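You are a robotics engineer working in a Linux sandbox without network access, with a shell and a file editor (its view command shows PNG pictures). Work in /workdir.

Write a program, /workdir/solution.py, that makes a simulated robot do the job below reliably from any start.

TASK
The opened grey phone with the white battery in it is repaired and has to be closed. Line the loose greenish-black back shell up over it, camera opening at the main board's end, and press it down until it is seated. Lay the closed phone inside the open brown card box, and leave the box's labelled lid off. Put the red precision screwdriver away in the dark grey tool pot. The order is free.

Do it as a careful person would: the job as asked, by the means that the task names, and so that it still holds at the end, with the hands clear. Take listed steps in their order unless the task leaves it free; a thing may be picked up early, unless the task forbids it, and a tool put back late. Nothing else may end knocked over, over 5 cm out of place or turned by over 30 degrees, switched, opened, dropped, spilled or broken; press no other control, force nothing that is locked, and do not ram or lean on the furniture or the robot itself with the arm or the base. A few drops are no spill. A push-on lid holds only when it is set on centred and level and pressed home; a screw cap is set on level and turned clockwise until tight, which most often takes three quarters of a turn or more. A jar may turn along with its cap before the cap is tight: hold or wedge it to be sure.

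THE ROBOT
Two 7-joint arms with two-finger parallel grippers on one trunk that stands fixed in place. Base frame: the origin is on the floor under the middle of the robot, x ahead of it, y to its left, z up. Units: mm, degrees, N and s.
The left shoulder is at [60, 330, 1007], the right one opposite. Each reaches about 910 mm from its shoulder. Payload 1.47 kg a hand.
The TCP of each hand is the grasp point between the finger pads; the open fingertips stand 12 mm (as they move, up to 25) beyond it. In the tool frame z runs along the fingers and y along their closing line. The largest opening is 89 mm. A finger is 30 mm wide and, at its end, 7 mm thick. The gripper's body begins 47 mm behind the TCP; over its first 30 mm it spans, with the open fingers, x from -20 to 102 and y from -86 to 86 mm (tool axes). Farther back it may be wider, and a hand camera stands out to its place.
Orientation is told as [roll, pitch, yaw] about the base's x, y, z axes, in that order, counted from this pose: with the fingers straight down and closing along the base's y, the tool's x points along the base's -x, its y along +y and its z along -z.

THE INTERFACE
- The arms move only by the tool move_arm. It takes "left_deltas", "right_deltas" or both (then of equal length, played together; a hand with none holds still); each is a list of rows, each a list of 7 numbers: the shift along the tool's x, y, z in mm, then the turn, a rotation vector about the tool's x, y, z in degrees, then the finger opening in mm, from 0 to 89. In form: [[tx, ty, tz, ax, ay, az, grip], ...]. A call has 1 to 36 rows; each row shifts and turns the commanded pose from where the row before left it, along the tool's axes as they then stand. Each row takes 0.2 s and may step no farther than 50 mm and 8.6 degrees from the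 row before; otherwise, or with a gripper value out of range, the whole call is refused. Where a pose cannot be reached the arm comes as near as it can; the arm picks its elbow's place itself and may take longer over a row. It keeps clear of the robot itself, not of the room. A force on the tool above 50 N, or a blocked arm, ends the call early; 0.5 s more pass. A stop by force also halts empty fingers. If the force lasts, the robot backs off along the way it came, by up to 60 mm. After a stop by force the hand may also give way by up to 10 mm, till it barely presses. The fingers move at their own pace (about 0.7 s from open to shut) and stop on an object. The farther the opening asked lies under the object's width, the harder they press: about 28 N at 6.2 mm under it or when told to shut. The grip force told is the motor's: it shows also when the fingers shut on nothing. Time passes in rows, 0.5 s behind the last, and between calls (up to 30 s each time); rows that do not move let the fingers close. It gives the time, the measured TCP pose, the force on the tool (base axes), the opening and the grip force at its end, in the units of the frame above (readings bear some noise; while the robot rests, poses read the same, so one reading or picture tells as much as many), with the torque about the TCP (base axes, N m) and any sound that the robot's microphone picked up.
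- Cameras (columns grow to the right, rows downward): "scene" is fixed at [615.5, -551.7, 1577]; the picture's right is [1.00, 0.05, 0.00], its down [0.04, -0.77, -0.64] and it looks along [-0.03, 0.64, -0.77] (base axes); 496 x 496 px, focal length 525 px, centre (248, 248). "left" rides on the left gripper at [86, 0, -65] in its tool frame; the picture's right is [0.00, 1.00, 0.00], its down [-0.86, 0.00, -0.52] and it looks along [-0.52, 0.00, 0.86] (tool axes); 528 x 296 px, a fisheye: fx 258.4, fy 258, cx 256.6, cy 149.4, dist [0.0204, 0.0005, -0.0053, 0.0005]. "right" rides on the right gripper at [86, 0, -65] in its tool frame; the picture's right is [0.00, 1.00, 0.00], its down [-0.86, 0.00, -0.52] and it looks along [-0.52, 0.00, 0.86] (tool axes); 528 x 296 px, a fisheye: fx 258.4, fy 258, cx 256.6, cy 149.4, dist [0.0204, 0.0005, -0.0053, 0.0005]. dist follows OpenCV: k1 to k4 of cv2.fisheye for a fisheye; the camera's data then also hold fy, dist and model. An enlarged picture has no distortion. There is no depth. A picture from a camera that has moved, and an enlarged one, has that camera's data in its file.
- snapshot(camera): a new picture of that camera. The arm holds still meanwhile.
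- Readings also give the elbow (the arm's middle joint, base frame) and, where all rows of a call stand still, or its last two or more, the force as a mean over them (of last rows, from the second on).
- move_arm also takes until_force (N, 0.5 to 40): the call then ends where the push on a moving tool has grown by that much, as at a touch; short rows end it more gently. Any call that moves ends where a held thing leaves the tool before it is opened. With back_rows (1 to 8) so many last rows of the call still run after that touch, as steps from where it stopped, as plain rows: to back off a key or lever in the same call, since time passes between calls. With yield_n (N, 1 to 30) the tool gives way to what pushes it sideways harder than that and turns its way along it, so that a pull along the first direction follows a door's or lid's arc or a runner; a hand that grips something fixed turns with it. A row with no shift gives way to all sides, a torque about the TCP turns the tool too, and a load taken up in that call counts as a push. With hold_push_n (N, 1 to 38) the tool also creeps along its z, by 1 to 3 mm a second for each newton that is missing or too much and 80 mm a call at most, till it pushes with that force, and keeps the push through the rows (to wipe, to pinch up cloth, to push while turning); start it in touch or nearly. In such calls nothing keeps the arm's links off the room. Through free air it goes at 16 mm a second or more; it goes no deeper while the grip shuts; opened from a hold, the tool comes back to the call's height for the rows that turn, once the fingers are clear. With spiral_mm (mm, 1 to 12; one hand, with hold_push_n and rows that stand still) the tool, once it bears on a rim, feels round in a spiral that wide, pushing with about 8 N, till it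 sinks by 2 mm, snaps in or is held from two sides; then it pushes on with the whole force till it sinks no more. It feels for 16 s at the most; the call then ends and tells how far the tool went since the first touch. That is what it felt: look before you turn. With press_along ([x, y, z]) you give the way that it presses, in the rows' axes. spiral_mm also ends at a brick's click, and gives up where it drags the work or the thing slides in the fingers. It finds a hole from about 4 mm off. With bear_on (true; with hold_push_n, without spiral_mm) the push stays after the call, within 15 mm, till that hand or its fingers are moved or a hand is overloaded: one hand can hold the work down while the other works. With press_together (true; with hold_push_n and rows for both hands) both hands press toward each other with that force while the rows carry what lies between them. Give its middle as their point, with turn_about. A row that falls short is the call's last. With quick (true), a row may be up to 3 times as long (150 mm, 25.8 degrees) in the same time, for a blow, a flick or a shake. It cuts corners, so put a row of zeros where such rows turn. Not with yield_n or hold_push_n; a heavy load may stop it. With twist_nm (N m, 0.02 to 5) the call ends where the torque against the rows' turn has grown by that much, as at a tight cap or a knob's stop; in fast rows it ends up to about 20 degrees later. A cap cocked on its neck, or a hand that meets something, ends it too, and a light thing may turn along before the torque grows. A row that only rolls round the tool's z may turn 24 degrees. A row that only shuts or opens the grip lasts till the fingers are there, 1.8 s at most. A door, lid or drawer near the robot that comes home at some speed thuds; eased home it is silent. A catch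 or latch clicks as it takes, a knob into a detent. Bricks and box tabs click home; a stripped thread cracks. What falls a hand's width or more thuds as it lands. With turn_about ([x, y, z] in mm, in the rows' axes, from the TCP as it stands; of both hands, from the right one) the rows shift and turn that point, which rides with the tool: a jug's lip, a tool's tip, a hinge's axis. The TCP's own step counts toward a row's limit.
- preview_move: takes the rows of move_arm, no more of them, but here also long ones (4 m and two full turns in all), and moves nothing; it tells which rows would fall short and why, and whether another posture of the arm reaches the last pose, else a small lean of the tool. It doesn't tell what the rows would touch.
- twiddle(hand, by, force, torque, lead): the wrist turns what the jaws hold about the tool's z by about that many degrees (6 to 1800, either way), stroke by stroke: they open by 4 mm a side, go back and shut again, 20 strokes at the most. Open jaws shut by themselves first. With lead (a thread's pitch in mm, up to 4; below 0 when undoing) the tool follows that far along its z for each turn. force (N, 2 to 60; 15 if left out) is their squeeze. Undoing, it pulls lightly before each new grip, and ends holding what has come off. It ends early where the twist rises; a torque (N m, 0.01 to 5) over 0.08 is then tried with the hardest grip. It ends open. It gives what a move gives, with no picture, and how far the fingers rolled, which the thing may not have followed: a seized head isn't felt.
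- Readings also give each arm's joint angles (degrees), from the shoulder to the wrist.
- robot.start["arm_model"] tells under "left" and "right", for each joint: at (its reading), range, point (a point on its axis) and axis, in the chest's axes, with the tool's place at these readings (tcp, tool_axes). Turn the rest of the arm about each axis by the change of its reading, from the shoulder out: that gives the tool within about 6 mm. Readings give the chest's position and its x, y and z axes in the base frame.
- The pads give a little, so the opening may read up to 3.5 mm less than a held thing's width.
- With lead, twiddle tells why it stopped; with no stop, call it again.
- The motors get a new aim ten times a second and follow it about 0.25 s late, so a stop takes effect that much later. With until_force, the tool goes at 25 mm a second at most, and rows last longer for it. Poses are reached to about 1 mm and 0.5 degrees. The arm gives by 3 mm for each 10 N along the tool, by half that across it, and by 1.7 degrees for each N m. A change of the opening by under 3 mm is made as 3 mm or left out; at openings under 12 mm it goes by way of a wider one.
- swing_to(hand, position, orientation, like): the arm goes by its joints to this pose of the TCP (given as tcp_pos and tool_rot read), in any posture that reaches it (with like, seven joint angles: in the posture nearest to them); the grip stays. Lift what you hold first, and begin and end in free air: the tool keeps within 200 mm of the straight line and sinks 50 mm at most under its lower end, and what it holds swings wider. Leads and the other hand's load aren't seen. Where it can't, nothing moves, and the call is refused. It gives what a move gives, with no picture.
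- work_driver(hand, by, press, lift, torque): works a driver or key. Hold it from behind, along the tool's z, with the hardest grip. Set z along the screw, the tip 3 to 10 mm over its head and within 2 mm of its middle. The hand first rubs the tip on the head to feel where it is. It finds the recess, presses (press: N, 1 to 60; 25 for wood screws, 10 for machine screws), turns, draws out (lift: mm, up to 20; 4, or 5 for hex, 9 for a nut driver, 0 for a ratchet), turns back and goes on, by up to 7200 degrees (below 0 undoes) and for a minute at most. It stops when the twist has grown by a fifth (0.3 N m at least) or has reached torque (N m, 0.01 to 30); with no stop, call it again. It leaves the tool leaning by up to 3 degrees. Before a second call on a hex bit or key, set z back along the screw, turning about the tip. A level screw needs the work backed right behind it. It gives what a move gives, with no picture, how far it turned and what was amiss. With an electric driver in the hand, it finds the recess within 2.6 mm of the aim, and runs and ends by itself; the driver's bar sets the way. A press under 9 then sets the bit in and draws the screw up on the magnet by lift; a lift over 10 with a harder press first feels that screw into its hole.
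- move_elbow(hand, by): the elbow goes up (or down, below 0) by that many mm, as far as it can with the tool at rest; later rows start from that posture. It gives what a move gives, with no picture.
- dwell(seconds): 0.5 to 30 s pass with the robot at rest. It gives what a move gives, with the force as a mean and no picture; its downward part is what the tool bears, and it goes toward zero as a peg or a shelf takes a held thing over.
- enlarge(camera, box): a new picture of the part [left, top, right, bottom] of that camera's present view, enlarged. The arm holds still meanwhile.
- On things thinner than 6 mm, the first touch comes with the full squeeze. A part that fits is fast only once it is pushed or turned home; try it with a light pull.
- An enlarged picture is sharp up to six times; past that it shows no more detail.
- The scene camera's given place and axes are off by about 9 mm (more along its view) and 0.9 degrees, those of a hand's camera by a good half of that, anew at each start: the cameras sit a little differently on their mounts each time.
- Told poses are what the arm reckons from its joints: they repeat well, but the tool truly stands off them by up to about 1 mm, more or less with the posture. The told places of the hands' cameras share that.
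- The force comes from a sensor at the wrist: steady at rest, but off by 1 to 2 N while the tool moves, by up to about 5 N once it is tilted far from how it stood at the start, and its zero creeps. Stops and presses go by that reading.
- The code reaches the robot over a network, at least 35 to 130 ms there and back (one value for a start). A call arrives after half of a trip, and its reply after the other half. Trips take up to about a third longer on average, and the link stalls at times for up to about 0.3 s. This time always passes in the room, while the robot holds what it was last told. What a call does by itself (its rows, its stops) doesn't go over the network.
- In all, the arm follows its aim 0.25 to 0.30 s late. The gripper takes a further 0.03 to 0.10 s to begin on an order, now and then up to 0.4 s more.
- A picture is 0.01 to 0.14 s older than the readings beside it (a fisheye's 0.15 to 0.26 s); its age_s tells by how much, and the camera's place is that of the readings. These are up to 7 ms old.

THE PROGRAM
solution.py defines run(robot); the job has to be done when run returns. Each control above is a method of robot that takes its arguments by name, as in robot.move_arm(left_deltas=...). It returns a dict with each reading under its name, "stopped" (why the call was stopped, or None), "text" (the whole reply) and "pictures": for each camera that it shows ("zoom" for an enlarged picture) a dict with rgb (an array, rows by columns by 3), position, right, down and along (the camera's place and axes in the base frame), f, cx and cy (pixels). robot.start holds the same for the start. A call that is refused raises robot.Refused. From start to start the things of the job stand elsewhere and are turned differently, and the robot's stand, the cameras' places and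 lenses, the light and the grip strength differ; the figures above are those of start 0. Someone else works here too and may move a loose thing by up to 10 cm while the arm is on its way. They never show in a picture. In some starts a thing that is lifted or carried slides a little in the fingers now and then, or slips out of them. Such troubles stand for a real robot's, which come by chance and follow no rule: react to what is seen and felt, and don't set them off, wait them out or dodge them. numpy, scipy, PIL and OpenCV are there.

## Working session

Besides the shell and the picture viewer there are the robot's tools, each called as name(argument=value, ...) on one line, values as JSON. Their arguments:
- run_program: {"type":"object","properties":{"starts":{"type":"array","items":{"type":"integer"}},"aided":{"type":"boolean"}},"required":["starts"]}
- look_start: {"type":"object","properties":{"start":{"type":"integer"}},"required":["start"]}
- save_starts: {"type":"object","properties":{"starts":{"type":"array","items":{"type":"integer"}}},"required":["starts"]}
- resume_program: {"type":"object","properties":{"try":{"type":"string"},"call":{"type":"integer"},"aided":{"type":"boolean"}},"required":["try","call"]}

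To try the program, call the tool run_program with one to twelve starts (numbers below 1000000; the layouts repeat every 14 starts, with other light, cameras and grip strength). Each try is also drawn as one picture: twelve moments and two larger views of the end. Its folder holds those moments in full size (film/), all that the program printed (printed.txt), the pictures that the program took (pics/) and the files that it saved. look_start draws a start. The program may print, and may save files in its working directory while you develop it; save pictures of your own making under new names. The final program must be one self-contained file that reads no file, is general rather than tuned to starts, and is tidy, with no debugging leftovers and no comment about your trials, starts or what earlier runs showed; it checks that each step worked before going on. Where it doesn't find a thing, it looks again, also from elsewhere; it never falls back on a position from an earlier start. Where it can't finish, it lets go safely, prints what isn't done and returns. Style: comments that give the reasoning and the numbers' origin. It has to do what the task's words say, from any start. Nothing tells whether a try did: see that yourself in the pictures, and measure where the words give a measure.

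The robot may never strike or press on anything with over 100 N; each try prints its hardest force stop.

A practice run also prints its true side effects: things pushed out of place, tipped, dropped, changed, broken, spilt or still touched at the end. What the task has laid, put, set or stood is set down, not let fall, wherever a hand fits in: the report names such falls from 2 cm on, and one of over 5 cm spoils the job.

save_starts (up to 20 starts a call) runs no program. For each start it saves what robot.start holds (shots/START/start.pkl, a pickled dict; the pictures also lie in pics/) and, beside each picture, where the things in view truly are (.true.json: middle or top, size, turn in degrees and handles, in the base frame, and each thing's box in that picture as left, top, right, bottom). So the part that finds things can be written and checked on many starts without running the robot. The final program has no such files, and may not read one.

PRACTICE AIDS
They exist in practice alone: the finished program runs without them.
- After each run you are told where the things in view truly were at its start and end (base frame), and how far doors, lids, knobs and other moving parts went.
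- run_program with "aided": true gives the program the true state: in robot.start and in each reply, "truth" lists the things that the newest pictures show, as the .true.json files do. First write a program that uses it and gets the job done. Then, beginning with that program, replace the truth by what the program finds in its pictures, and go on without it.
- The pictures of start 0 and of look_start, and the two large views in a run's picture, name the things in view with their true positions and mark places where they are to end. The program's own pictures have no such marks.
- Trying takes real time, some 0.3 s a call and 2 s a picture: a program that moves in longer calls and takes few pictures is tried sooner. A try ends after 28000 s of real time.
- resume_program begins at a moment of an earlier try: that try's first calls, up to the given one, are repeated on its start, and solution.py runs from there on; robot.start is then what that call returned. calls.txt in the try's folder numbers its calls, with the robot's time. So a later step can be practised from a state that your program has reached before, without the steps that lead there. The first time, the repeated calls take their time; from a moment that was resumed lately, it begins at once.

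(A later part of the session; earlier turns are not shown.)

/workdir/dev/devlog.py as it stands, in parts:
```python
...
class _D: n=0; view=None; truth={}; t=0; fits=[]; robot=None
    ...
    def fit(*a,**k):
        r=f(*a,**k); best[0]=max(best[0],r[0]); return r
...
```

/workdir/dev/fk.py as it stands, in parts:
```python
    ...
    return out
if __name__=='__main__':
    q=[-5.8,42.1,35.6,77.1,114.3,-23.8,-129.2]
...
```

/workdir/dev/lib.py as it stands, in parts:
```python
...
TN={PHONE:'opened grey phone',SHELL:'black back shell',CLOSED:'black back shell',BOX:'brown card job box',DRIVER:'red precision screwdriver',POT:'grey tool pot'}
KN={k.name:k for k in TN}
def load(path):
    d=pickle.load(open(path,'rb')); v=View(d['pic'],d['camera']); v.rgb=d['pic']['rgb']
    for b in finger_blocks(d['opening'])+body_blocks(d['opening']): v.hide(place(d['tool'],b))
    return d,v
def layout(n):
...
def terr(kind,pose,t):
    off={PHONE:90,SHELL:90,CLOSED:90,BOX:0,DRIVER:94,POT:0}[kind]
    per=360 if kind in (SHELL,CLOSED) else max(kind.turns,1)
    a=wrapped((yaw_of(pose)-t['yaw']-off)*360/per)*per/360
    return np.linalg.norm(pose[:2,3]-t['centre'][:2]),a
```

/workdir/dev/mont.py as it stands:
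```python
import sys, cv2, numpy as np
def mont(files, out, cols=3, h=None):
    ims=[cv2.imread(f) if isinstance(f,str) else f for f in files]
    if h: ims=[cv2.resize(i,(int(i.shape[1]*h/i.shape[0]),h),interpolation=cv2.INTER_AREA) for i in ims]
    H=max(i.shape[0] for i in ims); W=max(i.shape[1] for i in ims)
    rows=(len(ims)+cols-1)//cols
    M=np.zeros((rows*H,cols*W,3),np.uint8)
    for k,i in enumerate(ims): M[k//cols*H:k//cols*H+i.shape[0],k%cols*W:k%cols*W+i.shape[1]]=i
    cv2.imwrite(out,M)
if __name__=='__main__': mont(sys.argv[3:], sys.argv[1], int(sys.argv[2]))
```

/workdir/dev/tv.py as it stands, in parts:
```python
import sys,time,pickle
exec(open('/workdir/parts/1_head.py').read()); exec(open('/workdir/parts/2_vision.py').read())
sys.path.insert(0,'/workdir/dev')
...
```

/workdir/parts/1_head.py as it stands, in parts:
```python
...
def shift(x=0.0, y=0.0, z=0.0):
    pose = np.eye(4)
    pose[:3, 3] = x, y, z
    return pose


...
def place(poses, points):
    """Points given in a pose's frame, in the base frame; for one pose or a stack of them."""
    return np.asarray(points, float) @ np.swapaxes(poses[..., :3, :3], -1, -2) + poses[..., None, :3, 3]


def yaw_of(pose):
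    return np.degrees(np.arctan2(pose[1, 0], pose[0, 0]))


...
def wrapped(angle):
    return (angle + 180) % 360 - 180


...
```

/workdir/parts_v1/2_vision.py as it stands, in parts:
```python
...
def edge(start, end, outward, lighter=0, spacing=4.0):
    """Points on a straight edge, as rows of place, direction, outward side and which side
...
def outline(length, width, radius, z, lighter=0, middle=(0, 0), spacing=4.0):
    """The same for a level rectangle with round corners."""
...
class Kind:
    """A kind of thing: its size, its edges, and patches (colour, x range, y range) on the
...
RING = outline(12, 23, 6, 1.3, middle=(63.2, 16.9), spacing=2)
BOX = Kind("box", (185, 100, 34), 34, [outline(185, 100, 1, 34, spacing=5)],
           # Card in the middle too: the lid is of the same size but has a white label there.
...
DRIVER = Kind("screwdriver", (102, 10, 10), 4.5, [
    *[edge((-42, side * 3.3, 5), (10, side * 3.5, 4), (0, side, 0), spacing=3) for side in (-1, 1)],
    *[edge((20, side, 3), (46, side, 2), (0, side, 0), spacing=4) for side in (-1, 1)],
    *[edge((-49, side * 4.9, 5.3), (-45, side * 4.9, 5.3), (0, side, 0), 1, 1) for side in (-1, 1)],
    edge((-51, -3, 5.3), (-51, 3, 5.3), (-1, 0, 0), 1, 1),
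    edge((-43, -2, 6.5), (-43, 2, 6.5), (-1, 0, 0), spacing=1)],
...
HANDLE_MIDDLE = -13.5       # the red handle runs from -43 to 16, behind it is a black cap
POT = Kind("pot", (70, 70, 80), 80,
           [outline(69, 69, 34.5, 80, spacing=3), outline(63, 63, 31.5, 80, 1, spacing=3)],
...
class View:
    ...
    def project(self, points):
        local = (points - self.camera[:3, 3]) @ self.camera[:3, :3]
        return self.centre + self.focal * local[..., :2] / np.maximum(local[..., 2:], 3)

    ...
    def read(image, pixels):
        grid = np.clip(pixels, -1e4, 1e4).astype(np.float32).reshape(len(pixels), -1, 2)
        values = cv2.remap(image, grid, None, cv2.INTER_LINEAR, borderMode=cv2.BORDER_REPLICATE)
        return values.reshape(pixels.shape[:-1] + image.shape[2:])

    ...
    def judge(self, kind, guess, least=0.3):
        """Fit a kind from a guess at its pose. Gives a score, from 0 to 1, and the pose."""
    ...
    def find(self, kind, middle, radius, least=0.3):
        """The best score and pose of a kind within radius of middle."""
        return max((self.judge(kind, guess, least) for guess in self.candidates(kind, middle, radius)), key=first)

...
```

```bash
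cd /workdir && grep -h -E "(fit|judge) screwdriver" runs/017_start*/log.txt | awk '{print $3, $5}' | sort | uniq -c | awk '{printf "%s:%s x%s  ", $2,$3,$1} END{print ""}'; grep -h -E "(fit|judge) (box|pot)" runs/017_start*/log.txt | awk '{print $3, $4, $5}' | sort | uniq -c | awk '{printf "%s-%s:%s x%s  ", $2,$3,$4,$1} END{print ""}'; grep -E "screwdriver" runs/017_start22/log.txt | sed -n 3,12p | cut -c1-150; grep -E "screwdriver" runs/017_start20/log.txt | sed -n 3,9p | cut -c1-150
```

```text
fit:0.38 x1  fit:0.40 x1  fit:0.42 x1  fit:0.44 x1  fit:0.45 x6  fit:0.46 x7  fit:0.47 x12  fit:0.48 x12  fit:0.49 x15  fit:0.50 x12  fit:0.51 x9  fit:0.52 x4  fit:0.53 x4  fit:0.54 x3  fit:0.55 x5  fit:0.56 x1  fit:0.57 x2  fit:0.58 x4  fit:0.59 x2  fit:0.60 x1  fit:0.62 x1  fit:0.64 x2  fit:0.65 x1  fit:0.66 x1  fit:0.67 x2  fit:0.69 x1  fit:0.72 x1  fit:0.73 x1  fit:0.77 x2  fit:0.80 x1  judge:0.22 x1  judge:0.51 x1  judge:0.52 x1  judge:0.53 x1  judge:0.54 x1  judge:0.58 x1  judge:0.59 x1  judge:0.61 x1  judge:0.62 x3  judge:0.63 x1  judge:0.64 x2  judge:0.65 x1  judge:0.66 x4  judge:0.67 x4  judge:0.68 x3  judge:0.69 x3  judge:0.70 x7  judge:0.71 x9  judge:0.72 x3  judge:0.73 x10  judge:0.74 x9  judge:0.75 x4  judge:0.76 x6  judge:0.77 x14  judge:0.78 x7  judge:0.79 x3  judge:0.80 x1  judge:0.81 x3  judge:0.82 x2  judge:0.83 x6  judge:0.84 x2  judge:0.85 x1  
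fit-box:0.25 x1  fit-box:0.48 x1  fit-box:0.55 x1  fit-box:0.70 x1  fit-box:0.75 x1  fit-box:0.81 x1  fit-box:0.87 x2  fit-box:0.90 x1  fit-box:0.92 x1  fit-box:0.93 x1  fit-box:0.94 x1  fit-box:0.96 x2  fit-box:0.97 x2  fit-box:0.98 x6  fit-box:0.99 x3  judge-box:0.15 x1  judge-box:0.17 x1  judge-box:0.18 x2  judge-box:0.20 x2  judge-box:0.24 x2  judge-box:0.25 x2  judge-box:0.30 x1  judge-box:0.31 x1  judge-box:0.35 x1  judge-box:0.36 x1  judge-box:0.39 x1  judge-box:0.51 x1  judge-box:0.59 x1  judge-box:0.60 x1  judge-box:0.63 x1  judge-box:0.67 x2  judge-box:0.71 x1  judge-box:0.72 x2  judge-box:0.73 x1  judge-box:0.75 x1  judge-box:0.76 x1  judge-box:0.85 x1  judge-box:0.89 x1  judge-box:0.96 x1  judge-pot:0.13 x1  judge-pot:0.14 x1  judge-pot:0.30 x1  judge-pot:0.89 x2  judge-pot:0.90 x2  judge-pot:0.93 x1  judge-pot:0.94 x2  judge-pot:0.96 x2  judge-pot:0.98 x1  
123 PICK screwdriver right
129  v19 judge screwdriver 0.83 c0.99 (593.1 -122.3 750.0 y93.7)  T[594, -121, 754] y0.0 t88 z[745.0, 762.0]
138  v20 fit screwdriver 0.73 (593.5 -123.7 750.6 y93.8)  T[594, -121, 754] y0.0 t88 z[745.0, 762.0]
151 PICK screwdriver left
160  v21 judge screwdriver 0.67 c0.78 (592.8 -90.2 749.7 y39.4)  T[596, -87, 754] y-55.0 t88 z[745.0, 762.0]
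160  v22 find screwdriver 0.81 c0.77 (593.5 -89.5 749.5 y39.6)  T[596, -87, 754] y-55.0 t88 z[745.0, 762.0]
170  v23 fit screwdriver 0.49 (592.6 -90.6 750.5 y39.0)  T[596, -87, 754] y-55.0 t88 z[745.0, 762.0]
172 PICK screwdriver left
173  v24 judge screwdriver 0.74 c0.78 (593.1 -90.0 749.1 y39.4)  T[596, -87, 754] y-55.0 t88 z[745.0, 762.0]
173  v25 find screwdriver 0.86 c0.77 (593.3 -89.9 749.6 y39.4)  T[596, -87, 754] y-55.0 t88 z[745.0, 762.0]
229 PICK screwdriver right
235  v32 judge screwdriver 0.61 c0.89 (593.8 -124.1 750.5 y94.5)  T[594, -121, 754] y0.0 t88 z[745.0, 762.0]
235  v33 find screwdriver 0.90 c0.77 (593.4 -124.9 749.6 y95.1)  T[594, -121, 754] y0.0 t88 z[745.0, 762.0]
245  v34 fit screwdriver 0.53 (594.2 -125.9 750.7 y94.3)  T[594, -121, 754] y0.0 t88 z[745.0, 762.0]
247 PICK screwdriver right
248  v35 judge screwdriver 0.71 c0.77 (593.9 -126.0 749.6 y94.4)  T[594, -121, 754] y0.0 t88 z[745.0, 762.0]
248  v36 find screwdriver 0.89 c0.73 (593.2 -125.2 749.7 y95.2)  T[594, -121, 754] y0.0 t88 z[745.0, 762.0]
```

```bash
cd /workdir && grep -h -E "(judge pot 0.[0-3]|fit box 0.[0-5])" -A2 runs/017_start*/log.txt | cut -c1-160; grep -l -E "judge pot 0.[0-3]" runs/017_start*/log.txt; python3 dev/mont.py viz/a.jpg 3 runs/017_start22/v2[0135].jpg runs/017_start20/v3[24].jpg
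```

```text
544  v71 judge pot 0.14 c0.94 (866.0 148.7 748.2 y0.0)  T[874, 151, 790] y39.0 t0 z[750.0, 830.0]
544  v72 find pot 0.94 c0.99 (873.4 152.5 750.4 y0.0)  T[874, 151, 790] y39.0 t0 z[750.0, 830.0]
544  #276 travel l [777. 166. 946.  -0.  52.  -8.] n 1 m 14 top 946
--
235  v29 judge pot 0.30 c0.98 (850.4 156.5 747.3 y0.0)  T[853, 157, 790] y-126.0 t0 z[750.0, 830.0]
235  v30 find pot 0.87 c0.97 (851.7 157.1 749.3 y0.0)  T[853, 157, 790] y-126.0 t0 z[750.0, 830.0]
235  #117 travel l [845. 159. 948.  -0.  50. -12.] n 5 m 15 top 948
--
169  v23 fit box 0.48 (563.7 96.3 744.9 y119.0)  T[565, 93, 767] y-61.0 t0 z[750.0, 784.0]
171  #86 travel r [574.  81. 834.   1.  22. 118.] n 1 m 12 top 834
172  v24 hold 0.85 d [-4.4 -0.2 -0.2] [ 0.1 -4.2  1.3] (564.7 94.7 808.2 y120.4)  T[564, 97, 814] y29.0 t9 z[798.0, 830.0]
--
118  v16 fit box 0.25 (683.6 177.1 751.7 y78.1)  T[685, 171, 767] y78.0 t0 z[750.0, 784.0]
120  #65 travel r [679. 155. 844.  -0.  31.  78.] n 1 m 9 top 844
121  v17 hold 0.83 d [-2.5 -0.  -0.2] [0.1 0.  0.1] (684.2 176.8 813.9 y78.1)  T[684, 177, 822] y-12.0 t11 z[804.0, 841.0]
--
308  v47 judge pot 0.13 c0.93 (915.0 166.4 749.3 y0.0)  T[918, 175, 790] y-92.0 t0 z[750.0, 830.0]
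308  v48 find pot 0.80 c0.99 (915.6 176.5 748.8 y0.0)  T[918, 175, 790] y-92.0 t0 z[750.0, 830.0]
308  #174 travel l [814. 198. 946.  -0.  59. -12.] n 1 m 15 top 946
--
112  v15 fit box 0.55 (611.0 76.0 744.8 y43.6)  T[609, 73, 767] y-136.0 t0 z[750.0, 784.0]
114  #59 travel r [601.  67. 837.  -0.  20.  44.] n 1 m 12 top 837
115  v16 hold 0.89 d [ 1.2 -0.1  0.7] [-0.   0.8  0. ] (614.1 79.8 807.7 y43.9)  T[614, 80, 815] y-46.0 t11 z[797.0, 834.0]
runs/017_start14/log.txt
runs/017_start16/log.txt
runs/017_start23/log.txt
```

View /workdir/viz/a.jpg

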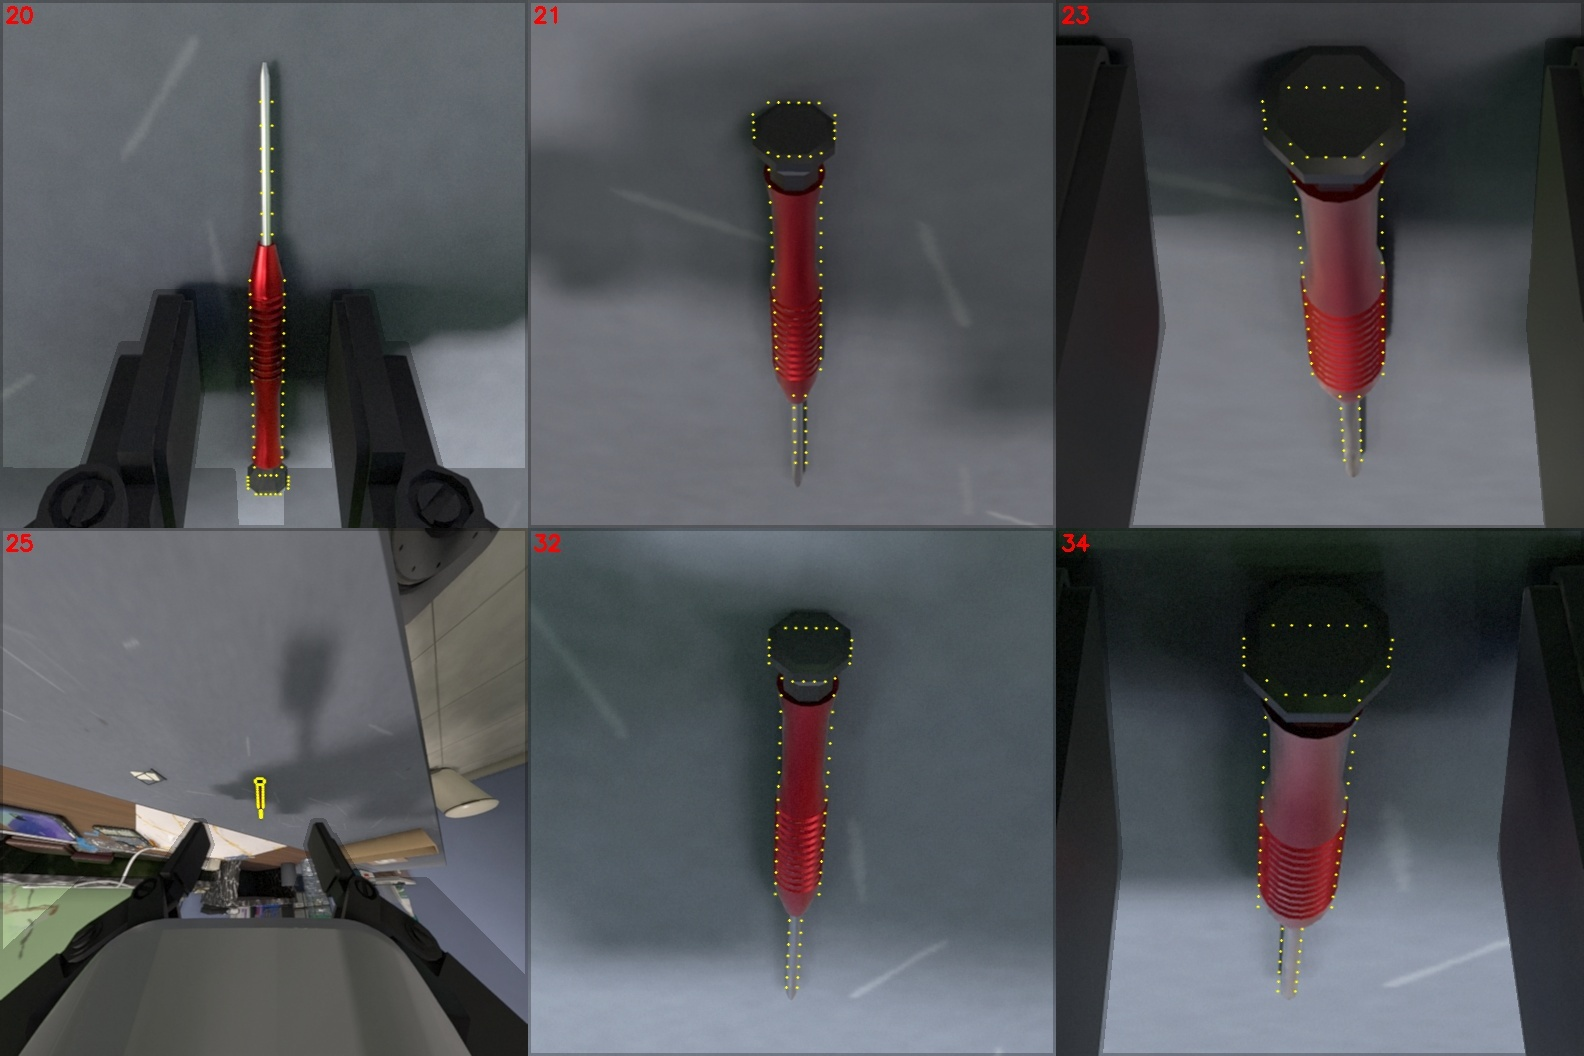

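```bash
cd /workdir && cat dev/lib.py dev/td.py dev/ts.py && python3 - <<'E'
import pickle
d=pickle.load(open('runs/017_start22/v23.pkl','rb'))
print(d['truth']['red precision screwdriver'])
E
```

```text
import pickle,sys,json,glob,re,numpy as np
exec(''.join(open('/workdir/parts/'+f).read() for f in ('1_head.py','2_vision.py','3_arm.py','4_job.py')))
np.set_printoptions(suppress=True,linewidth=200,precision=1)
TN={PHONE:'opened grey phone',SHELL:'black back shell',CLOSED:'black back shell',BOX:'brown card job box',DRIVER:'red precision screwdriver',POT:'grey tool pot'}
KN={k.name:k for k in TN}
def load(path):
    d=pickle.load(open(path,'rb')); v=View(d['pic'],d['camera']); v.rgb=d['pic']['rgb']
    for b in finger_blocks(d['opening'])+body_blocks(d['opening']): v.hide(place(d['tool'],b))
    return d,v
def layout(n):
    out={}
    for f in glob.glob(f'/workdir/shots/{n%14}/**/*.true.json',recursive=True):
        j=json.load(open(f))
        for t in (j if isinstance(j,list) else j.get('things',[])):
            if 'centre' in t: out[t['name']]=t
            elif 'top' in t: out.setdefault(t['name'],dict(t,centre=t['top']))
    out.setdefault('black back shell',dict(centre=np.add(out['opened grey phone']['centre'],[-125,-141,1]),yaw=-90))
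    return out
def terr(kind,pose,t):
    off={PHONE:90,SHELL:90,CLOSED:90,BOX:0,DRIVER:94,POT:0}[kind]
    per=360 if kind in (SHELL,CLOSED) else max(kind.turns,1)
    a=wrapped((yaw_of(pose)-t['yaw']-off)*360/per)*per/360
    return np.linalg.norm(pose[:2,3]-t['centre'][:2]),a
from lib import *
for dd in sorted(glob.glob('/workdir/runs/01[12]_start*')):
    fs=sorted(glob.glob(dd+'/v*.pkl')); n=0; out=[]
    for f in fs[-7:]:
        d,v=load(f)
        if d['load']=='screwdriver' and n<2:
            n+=1
            A=np.arange(-14,41,2)
            P=np.array([d['tool']@d['hold']@shift(-47,0,5)@turn(pitch=a)@shift(47,0,-5) for a in A])
            h,b=(v.colour_at('red',place(P,corners(np.linspace(*xs,9),[-1,0,1],[4]))).mean(1) for xs in ((-12,12),(22,46)))
            sc=h-b; out.append('%3d %.2f (0: %.2f)'%(A[sc.argmax()],sc.max(),sc[7]))
    print(dd[-8:],' | '.join(out))
from lib import *
from multiprocessing import Pool
def one(path):
    n=int(re.search(r'start(\d+)',path).group(1)); d,v=load(path); T=layout(n); mid=d['tool'][:2,3]+[120,0]; out=[]
    for k in (PHONE,SHELL,BOX,DRIVER,POT):
        s,p=v.find(k,mid,340,0.9); e,a=terr(k,p,T[TN[k]])
        out.append('%s %.2f%s'%(k.name.split()[-1][:3],s,'      ' if e<6 and abs(a)<3 else '*%3.0f%s'%(e,'a ' if abs(a)>3 else '  ')))
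    return '%2d %s '%(n,path[-7:-4])+' '.join(out)
paths=[p for r in sys.argv[1:] for dd in sorted(glob.glob(f'/workdir/runs/{r}_start*')) for p in (dd+'/v02.pkl',dd+'/v04.pkl')]
with Pool(2) as P: print('\n'.join(P.map(one,paths)))
{'name': 'red precision screwdriver', 'centre': [596.0, -87.0, 754.0], 'size': [11.0, 11.0, 102.0], 'yaw': -55.0, 'tilt': 88, 'foot_top_z': [745.0, 762.0]}
```

```bash
cd /workdir/dev && cat > td2.py <<'E'
from lib import *
import os
items=[]
for dd in sorted(glob.glob('/workdir/runs/017_start*')):
    seenkeys=set()
    for l in open(dd+'/log.txt'):
        m=re.search(r'v(\d+) (fit|judge) screwdriver',l)
        if not m: continue
        d,v=load(dd+'/v%02d.pkl'%int(m.group(1))); t=d['truth'].get(TN[DRIVER])
        if t is None or 'screwdriver' not in d['seen']: continue
        key=(m.group(2),tuple(np.round(np.array(t['centre'])/4)),round(d['tool'][2,2],1))
        if key in seenkeys: continue
        seenkeys.add(key); cap=(d['tool'][:3,2]@d['tool'][:3,0]*0+d['tool'][2,0])<-0.1
        items.append((dd[-7:]+' v'+m.group(1),m.group(2),cap,v,d['seen']['screwdriver'],t))
sides=[*[edge((-42, side * 3.3, 5), (10, side * 3.5, 4), (0, side, 0), spacing=3) for side in (-1, 1)],
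    *[edge((20, side, 3), (46, side, 2), (0, side, 0), spacing=4) for side in (-1, 1)],
    *[edge((-49, side * 4.9, 5.3), (-45, side * 4.9, 5.3), (0, side, 0), 1, 1) for side in (-1, 1)]]
def across(x,z,h,l=0): return edge((x,-h,z),(x,h,z),(-1,0,0),l,1)
V={'old':[across(-51,5.3,3,1),across(-43,6.5,2)],
 'tb':[across(-51,9.6,1.5),across(-51,.8,1.5)],
 'tb+rear':[across(-51,9.6,1.5),across(-51,.8,1.5),across(-41.5,8.5,1.5)],
 'tb+rear+front':[across(-51,9.6,1.5),across(-51,.8,1.5),across(-41.5,8.5,1.5),across(16,4.6,1.5)],
 'rear+front':[across(-41.5,8.5,1.5),across(16,4.6,1.5)],
 }
if __name__=='__main__':
  for name,ends in V.items():
    DRIVER.edges=np.vstack(sides+ends); R={}
    for nm,how,cap,v,seen,t in items:
        s,p=v.judge(DRIVER,seen) if how=='judge' else v.fit(DRIVER.edges,seen,(3,2,2,0,0,1),3,.15)
        e=(p[:2,3]-t['centre'][:2]); R.setdefault((how,bool(cap)),[]).append((s,e@p[:2,0],e@p[:2,1],p[2,3]-750))
    print(name)
    for k,r in sorted(R.items()):
        r=np.array(r); print('  ',k,len(r),'score min %.2f q %.2f med %.2f'%tuple(np.percentile(r[:,0],[0,20,50])),'along %.1f+-%.1f  across %.1f+-%.1f z %.1f'%(r[:,1].mean(),r[:,1].std(),r[:,2].mean(),r[:,2].std(),r[:,3].mean()))
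E
OMP_NUM_THREADS=1 python3 td2.py
```

```text
old
   ('fit', False) 7 score min 0.64 q 0.66 med 0.73 along -2.9+-1.5  across 0.5+-0.4 z 0.5
   ('fit', True) 18 score min 0.49 q 0.51 med 0.55 along -3.9+-1.3  across 0.4+-0.5 z 0.4
   ('judge', False) 7 score min 0.69 q 0.78 med 0.83 along -1.7+-1.3  across 0.6+-0.6 z -0.0
   ('judge', True) 18 score min 0.22 q 0.54 med 0.64 along -1.8+-8.3  across 0.3+-0.5 z -0.1
tb
   ('fit', False) 7 score min 0.54 q 0.66 med 0.68 along -0.7+-1.6  across 0.6+-0.4 z -0.9
   ('fit', True) 18 score min 0.52 q 0.61 med 0.73 along -3.7+-1.1  across 0.4+-0.5 z 0.4
   ('judge', False) 7 score min 0.75 q 0.81 med 0.84 along 1.6+-1.4  across 0.6+-0.6 z -0.4
   ('judge', True) 18 score min 0.36 q 0.64 med 0.78 along 0.4+-7.2  across 0.4+-0.4 z 0.3
tb+rear
   ('fit', False) 7 score min 0.71 q 0.71 med 0.73 along -1.2+-1.4  across 0.6+-0.4 z -0.6
   ('fit', True) 18 score min 0.56 q 0.63 med 0.69 along -3.4+-1.4  across 0.4+-0.5 z 0.2
   ('judge', False) 7 score min 0.65 q 0.66 med 0.72 along 1.2+-1.6  across 0.6+-0.6 z -0.4
   ('judge', True) 18 score min 0.33 q 0.60 med 0.68 along 0.1+-7.3  across 0.4+-0.4 z 0.1
tb+rear+front
   ('fit', False) 7 score min 0.74 q 0.76 med 0.76 along -0.8+-0.8  across 0.6+-0.4 z -0.4
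   ('fit', True) 18 score min 0.58 q 0.64 med 0.67 along -2.4+-2.0  across 0.4+-0.5 z -0.4
   ('judge', False) 7 score min 0.63 q 0.65 med 0.66 along 0.4+-1.4  across 0.6+-0.6 z -0.9
   ('judge', True) 18 score min 0.38 q 0.62 med 0.65 along 3.6+-10.7  across 0.4+-0.4 z -0.8
rear+front
   ('fit', False) 7 score min 0.86 q 0.87 med 0.88 along -0.8+-0.7  across 0.6+-0.4 z -0.3
   ('fit', True) 18 score min 0.51 q 0.58 med 0.63 along -3.5+-0.9  across 0.4+-0.5 z -0.1
   ('judge', False) 7 score min 0.83 q 0.84 med 0.85 along -0.8+-0.9  across 0.6+-0.6 z 0.2
   ('judge', True) 18 score min 0.39 q 0.69 med 0.78 along 2.5+-11.9  across 0.4+-0.4 z -0.4
```

```bash
cd /workdir/dev && cat > td3.py <<'E'
from td2 import *
DRIVER.edges=np.vstack(sides+V['tb+rear+front']); ims=[]
for nm,how,cap,v,seen,t in items:
    if not cap: continue
    s,p=v.judge(DRIVER,seen) if how=='judge' else v.fit(DRIVER.edges,seen,(3,2,2,0,0,1),3,.15)
    e=(p[:2,3]-t['centre'][:2])
    if how=='judge': print(nm,how,'%.2f along %.1f z %.1f dyaw %.0f'%(s,e@seen[:2,0],p[2,3]-750,wrapped(yaw_of(p)-yaw_of(seen))),'seen %.1f'%((seen[:2,3]-t['centre'][:2])@seen[:2,0]))
    P=p if abs(wrapped(yaw_of(p)-yaw_of(seen)))<20 else seen
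    T=P@shift(-(P[:2,3]-t['centre'][:2])@P[:2,0]-.5); T[2,3]=750
    im=(255*(v.rgb[...,::-1]/255.)**.55).astype(np.uint8).copy()
    for u in v.project(place(T,DRIVER.edges[:,:3])): cv2.circle(im,tuple(np.round(u*8).astype(int)),8,(0,255,255),-1,cv2.LINE_AA,3)
    c=int(np.clip(v.project(T[:3,3])[0],110,418)); im=im[:,c-110:c+110]; cv2.putText(im,nm[-6:],(2,520),0,.6,(0,0,255),2); ims.append(im)
ims=ims[::2][:7]+ims[1::2][:7]
cv2.imwrite('../viz/a.jpg',np.vstack([np.hstack(ims[:7]),np.hstack(ims[7:])]))
E
OMP_NUM_THREADS=1 python3 td3.py
```

```text
start14 v67 judge 0.64 along -2.1 z -0.9 dyaw -1 seen -4.2
start15 v50 judge 0.80 along 1.2 z -0.4 dyaw -0 seen -1.8
start16 v20 judge 0.54 along -3.4 z -0.1 dyaw 0 seen -4.0
start16 v25 judge 0.62 along 0.6 z -1.1 dyaw -1 seen -1.5
start19 v29 judge 0.38 along -27.4 z -0.6 dyaw 176 seen 2.3
start20 v32 judge 0.63 along -0.2 z -1.0 dyaw -0 seen -0.9
start20 v47 judge 0.65 along 0.1 z -0.8 dyaw 0 seen -1.1
start20 v70 judge 0.67 along -0.1 z -1.4 dyaw -0 seen -3.7
start20 v84 judge 0.72 along -0.2 z -1.1 dyaw -0 seen -3.9
start20 v96 judge 0.64 along 0.2 z -1.2 dyaw -1 seen 0.7
start21 v19 judge 0.65 along 1.0 z -1.2 dyaw 0 seen 2.0
start21 v27 judge 0.71 along -1.0 z 0.2 dyaw 0 seen -1.1
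start22 v21 judge 0.69 along 0.3 z -0.8 dyaw -1 seen -3.4
start23 v32 judge 0.63 along 0.3 z -0.7 dyaw -0 seen -4.2
start24 v22 judge 0.70 along 0.5 z 0.1 dyaw 1 seen -2.0
start26 v25 judge 0.56 along -38.8 z -1.5 dyaw 179 seen -14.0
_start3 v24 judge 0.73 along 0.4 z -0.6 dyaw 1 seen -1.8
_start4 v26 judge 0.71 along 0.5 z -1.0 dyaw -0 seen 1.2
```

View /workdir/viz/a.jpg

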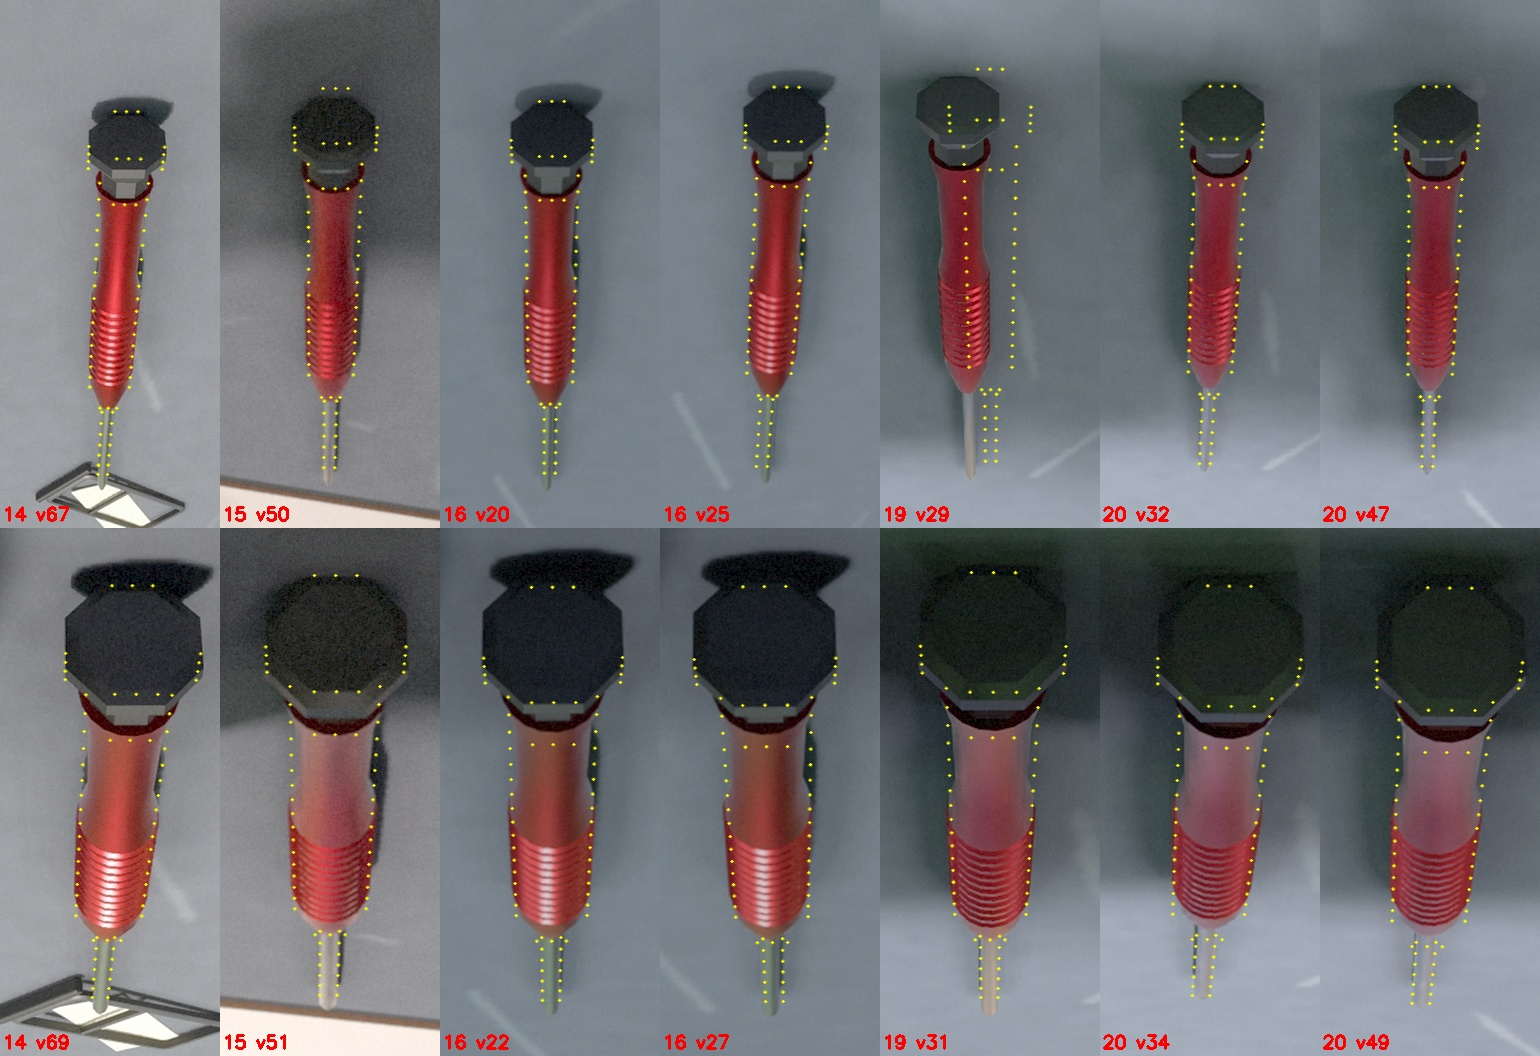

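```bash
cd /workdir/dev && grep -E "screwdriver|Trouble" ../runs/017_start26/log.txt | cut -c1-140 | head -12; cat > td4.py <<'E'
from td2 import *
sides=[*[edge((-41, side * 3.3, 5), (8, side * 3.5, 4), (0, side, 0), spacing=3) for side in (-1, 1)],
    *[edge((20, side*.9, 3), (46, side*.9, 2), (0, side, 0), spacing=4) for side in (-1, 1)],
    *[edge((-51, side * 4.9, 3.5), (-49, side * 4.9, 6.5), (0, side, 0), 1, 1) for side in (-1, 1)]]
V={'rf':[across(-42.5,8.3,1.5),across(16,4.6,1.5)],
'rf1':[across(-42.5,8.3,1.5),across(15,4.6,1.5)],
'rfb':[across(-42.5,8.3,1.5),across(15.5,4.6,1.5),across(-51,.5,1)],
'rft':[across(-42.5,8.3,1.5),across(15.5,4.6,1.5),across(-49.5,10,1)],
}
for name,ends in V.items():
    DRIVER.edges=np.vstack(sides+ends); R={}; last=None
    for nm,how,cap,v,seen,t in items:
        if how=='judge':
            s,p=v.judge(DRIVER,seen); last=p if abs(wrapped(yaw_of(p)-yaw_of(seen)))<20 and s>.6 else None
        else: s,p=v.fit(DRIVER.edges,seen if last is None else last,(3,2,2,0,0,1),3,.15)
        e=(p[:2,3]-t['centre'][:2])
        if np.linalg.norm(e)>10: print('     out',nm,'%.2f'%s); continue
        R.setdefault((how,bool(cap)),[]).append((s,e@p[:2,0],e@p[:2,1],p[2,3]-750))
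    print(name)
    for k,r in sorted(R.items()):
        r=np.array(r); print('  ',k,len(r),'score min %.2f q %.2f med %.2f'%tuple(np.percentile(r[:,0],[0,20,50])),'along %.1f+-%.1f  across %.1f+-%.1f z %.1f'%(r[:,1].mean(),r[:,1].std(),r[:,2].mean(),r[:,2].std(),r[:,3].mean()))
E
OMP_NUM_THREADS=1 python3 td4.py
```

```text
12  v2 find screwdriver 0.89 c0.69 (542.7 -135.1 749.6 y94.4)  T[544, -121, 754] y0.0 t88 z[745.0, 762.0]
28  v4 find screwdriver 0.88 c0.86 (544.4 -118.3 749.9 y95.0)  T[544, -121, 754] y0.0 t88 z[745.0, 762.0]
Trouble (lay the closed phone in the box): the box is no longer where it was seen.
170 PICK screwdriver right
176  v25 judge screwdriver 0.52 c0.42 (544.7 -136.4 750.0 y93.7)  T[544, -121, 754] y0.0 t88 z[745.0, 762.0]
176  v26 find screwdriver 0.92 c0.67 (543.7 -125.5 749.6 y94.6)  T[544, -121, 754] y0.0 t88 z[745.0, 762.0]
186  v27 fit screwdriver 0.67 (543.8 -125.8 749.9 y93.8)  T[544, -121, 754] y0.0 t88 z[745.0, 762.0]
Done: put the screwdriver in the pot.
     out start19 v29 0.01
     out start26 v25 0.59
rf
   ('fit', False) 7 score min 0.86 q 0.88 med 0.90 along -1.2+-0.7  across 0.6+-0.5 z -1.2
   ('fit', True) 18 score min 0.47 q 0.52 med 0.59 along -1.6+-1.9  across 0.4+-0.4 z -0.4
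   ('judge', False) 7 score min 0.75 q 0.85 med 0.90 along -1.0+-1.0  across 0.6+-0.6 z -0.7
   ('judge', True) 16 score min 0.62 q 0.63 med 0.66 along -1.6+-1.8  across 0.4+-0.5 z -0.5
     out start19 v29 0.01
     out start24 v22 0.64
     out start26 v25 0.67
rf1
   ('fit', False) 7 score min 0.88 q 0.89 med 0.89 along 0.4+-0.7  across 0.6+-0.4 z 0.0
   ('fit', True) 18 score min 0.48 q 0.54 med 0.61 along -1.6+-1.7  across 0.4+-0.4 z -0.3
   ('judge', False) 7 score min 0.72 q 0.84 med 0.87 along 0.2+-1.0  across 0.6+-0.6 z 0.1
   ('judge', True) 15 score min 0.64 q 0.69 med 0.73 along -1.5+-1.5  across 0.4+-0.5 z -0.5
     out start19 v29 0.00
     out start26 v25 0.54
rfb
   ('fit', False) 7 score min 0.77 q 0.79 med 0.84 along -0.4+-0.7  across 0.6+-0.4 z -0.5
   ('fit', True) 18 score min 0.48 q 0.58 med 0.64 along -1.2+-1.0  across 0.4+-0.5 z -0.3
   ('judge', False) 7 score min 0.70 q 0.83 med 0.86 along -0.4+-1.0  across 0.6+-0.6 z -0.2
   ('judge', True) 16 score min 0.55 q 0.67 med 0.74 along -0.9+-1.6  across 0.4+-0.5 z -0.4
     out start26 v25 0.60
rft
   ('fit', False) 7 score min 0.90 q 0.90 med 0.90 along -0.4+-0.7  across 0.6+-0.5 z -0.6
   ('fit', True) 18 score min 0.42 q 0.55 med 0.58 along -1.5+-1.3  across 0.4+-0.4 z -0.4
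   ('judge', False) 7 score min 0.76 q 0.79 med 0.88 along -0.4+-1.1  across 0.6+-0.6 z -0.4
   ('judge', True) 17 score min 0.00 q 0.56 med 0.65 along -1.7+-1.7  across 0.5+-0.8 z -0.5
```

```bash
cd /workdir && python3 - <<'E'
p='parts/2_vision.py'; s=open(p).read()
a=s.index('BOX = Kind("box"'); b=s.index('POT = Kind("pot"')
s=s[:a]+'''# Card in the middle: the lid is of the same size but has a white label there. Card at both
# ends: else the floor's edge at one end and a shadow at the other would pass for the rim.
BOX = Kind("box", (185, 100, 34), 34, [outline(185, 100, 1, 34, spacing=5)],
           [("card", (-85, 85), (-43, 43)), ("card", (-40, 40), (-18, 18)),
            ("card", (-90, -84), (-40, 40)), ("card", (84, 90), (-40, 40))], turns=180)
# From its back: a black cap 2 mm thick, a neck, the red handle from -42.5 to 15.5, the blade.
DRIVER = Kind("screwdriver", (102, 10, 10), 4.5, [
    *[edge((-51, side * 4.9, 3.5), (-49, side * 4.9, 6.5), (0, side, 0), 1, 1) for side in (-1, 1)],
    *[edge((-41, side * 3.3, 5), (8, side * 3.5, 4), (0, side, 0), spacing=3) for side in (-1, 1)],
    *[edge((20, side * 0.9, 3), (46, side * 0.9, 2), (0, side, 0)) for side in (-1, 1)],
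    *[edge((x, -1.5, z), (x, 1.5, z), (1, 0, 0), spacing=1) for x, z in ((-51, 0.5), (-42.5, 8.3), (15.5, 4.6))]],
    [("red", xs, (-1.5, 1.5)) for xs in ((-37, -28), (-28, 3), (3, 12))])
HANDLE_MIDDLE = -13.5
'''+s[b:]
open(p,'w').write(s)
E
cd dev && cat > ts.py <<'E'
from lib import *
from multiprocessing import Pool
KS=[KN[k] for k in sys.argv[1].split(',')]
def one(path):
    n=int(re.search(r'start(\d+)',path).group(1)); d,v=load(path); T=layout(n); mid=d['tool'][:2,3]+[120,0]; out=[]
    for k in KS:
        s,p=v.find(k,mid,340,0.9); e,a=terr(k,p,T[TN[k]])
        out.append('%s %.2f%s'%(k.name.split()[-1][:3],s,'      ' if e<7 and abs(a)<3 else '*%3.0f%s'%(e,'a ' if abs(a)>3 else '  ')))
    return ' '.join(out)
dirs=[dd for r in sys.argv[2:] for dd in sorted(glob.glob(f'/workdir/runs/{r}_start*'))]
with Pool(2) as P: R=P.map(one,[dd+f for dd in dirs for f in ('/v02.pkl','/v04.pkl')])
for i,dd in enumerate(dirs): print('%12s'%dd.split('/')[-1],R[2*i],'|',R[2*i+1])
E
time OMP_NUM_THREADS=1 python3 ts.py box,screwdriver 012 017
```

```text
  012_start1 box 0.59* 18   scr 0.81       | box 0.93       scr 0.79      
 012_start10 box 0.82       scr 0.86       | box 0.88       scr 0.84* 39a 
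 012_start11 box 0.92       scr 0.84       | box 0.79       scr 0.83*  8  
 012_start12 box 0.58*  7a  scr 0.88       | box 0.77       scr 0.86      
 012_start13 box 0.55*317a  scr 0.84       | box 0.74       scr 0.84      
  012_start2 box 0.52       scr 0.79       | box 0.78       scr 0.87      
  012_start3 box 0.69       scr 0.77       | box 0.88       scr 0.82      
  012_start4 box 0.77       scr 0.84       | box 0.80       scr 0.92      
  012_start5 box 0.92       scr 0.84       | box 0.84       scr 0.85      
  012_start6 box 0.53*595a  scr 0.83       | box 0.91       scr 0.79      
  012_start7 box 0.69* 15   scr 0.89       | box 0.76       scr 0.89      
  012_start9 box 0.69* 17   scr 0.76       | box 0.78       scr 0.86      
 017_start14 box 0.79       scr 0.88       | box 0.57* 10   scr 0.81      
 017_start15 box 0.75       scr 0.79       | box 0.69* 22   scr 0.87      
 017_start16 box 0.87       scr 0.83       | box 0.69       scr 0.88      
 017_start19 box 0.85       scr 0.79       | box 0.88       scr 0.81      
 017_start20 box 0.84       scr 0.86       | box 0.51*297a  scr 0.83      
 017_start21 box 0.79       scr 0.88       | box 0.54* 17   scr 0.89      
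 017_start22 box 0.87       scr 0.80       | box 0.57*614a  scr 0.82      
 017_start23 box 0.98       scr 0.83       | box 0.75       scr 0.80      
 017_start24 box 0.94       scr 0.87*  8   | box 0.70       scr 0.82      
 017_start26 box 0.70       scr 0.85* 37a  | box 0.52*  6a  scr 0.78      
  017_start3 box 0.88       scr 0.82       | box 0.67       scr 0.80      
  017_start4 box 0.82       scr 0.91       | box 0.66       scr 0.84      
real	3m2.387s
user	5m54.909s
sys	0m1.182s
```

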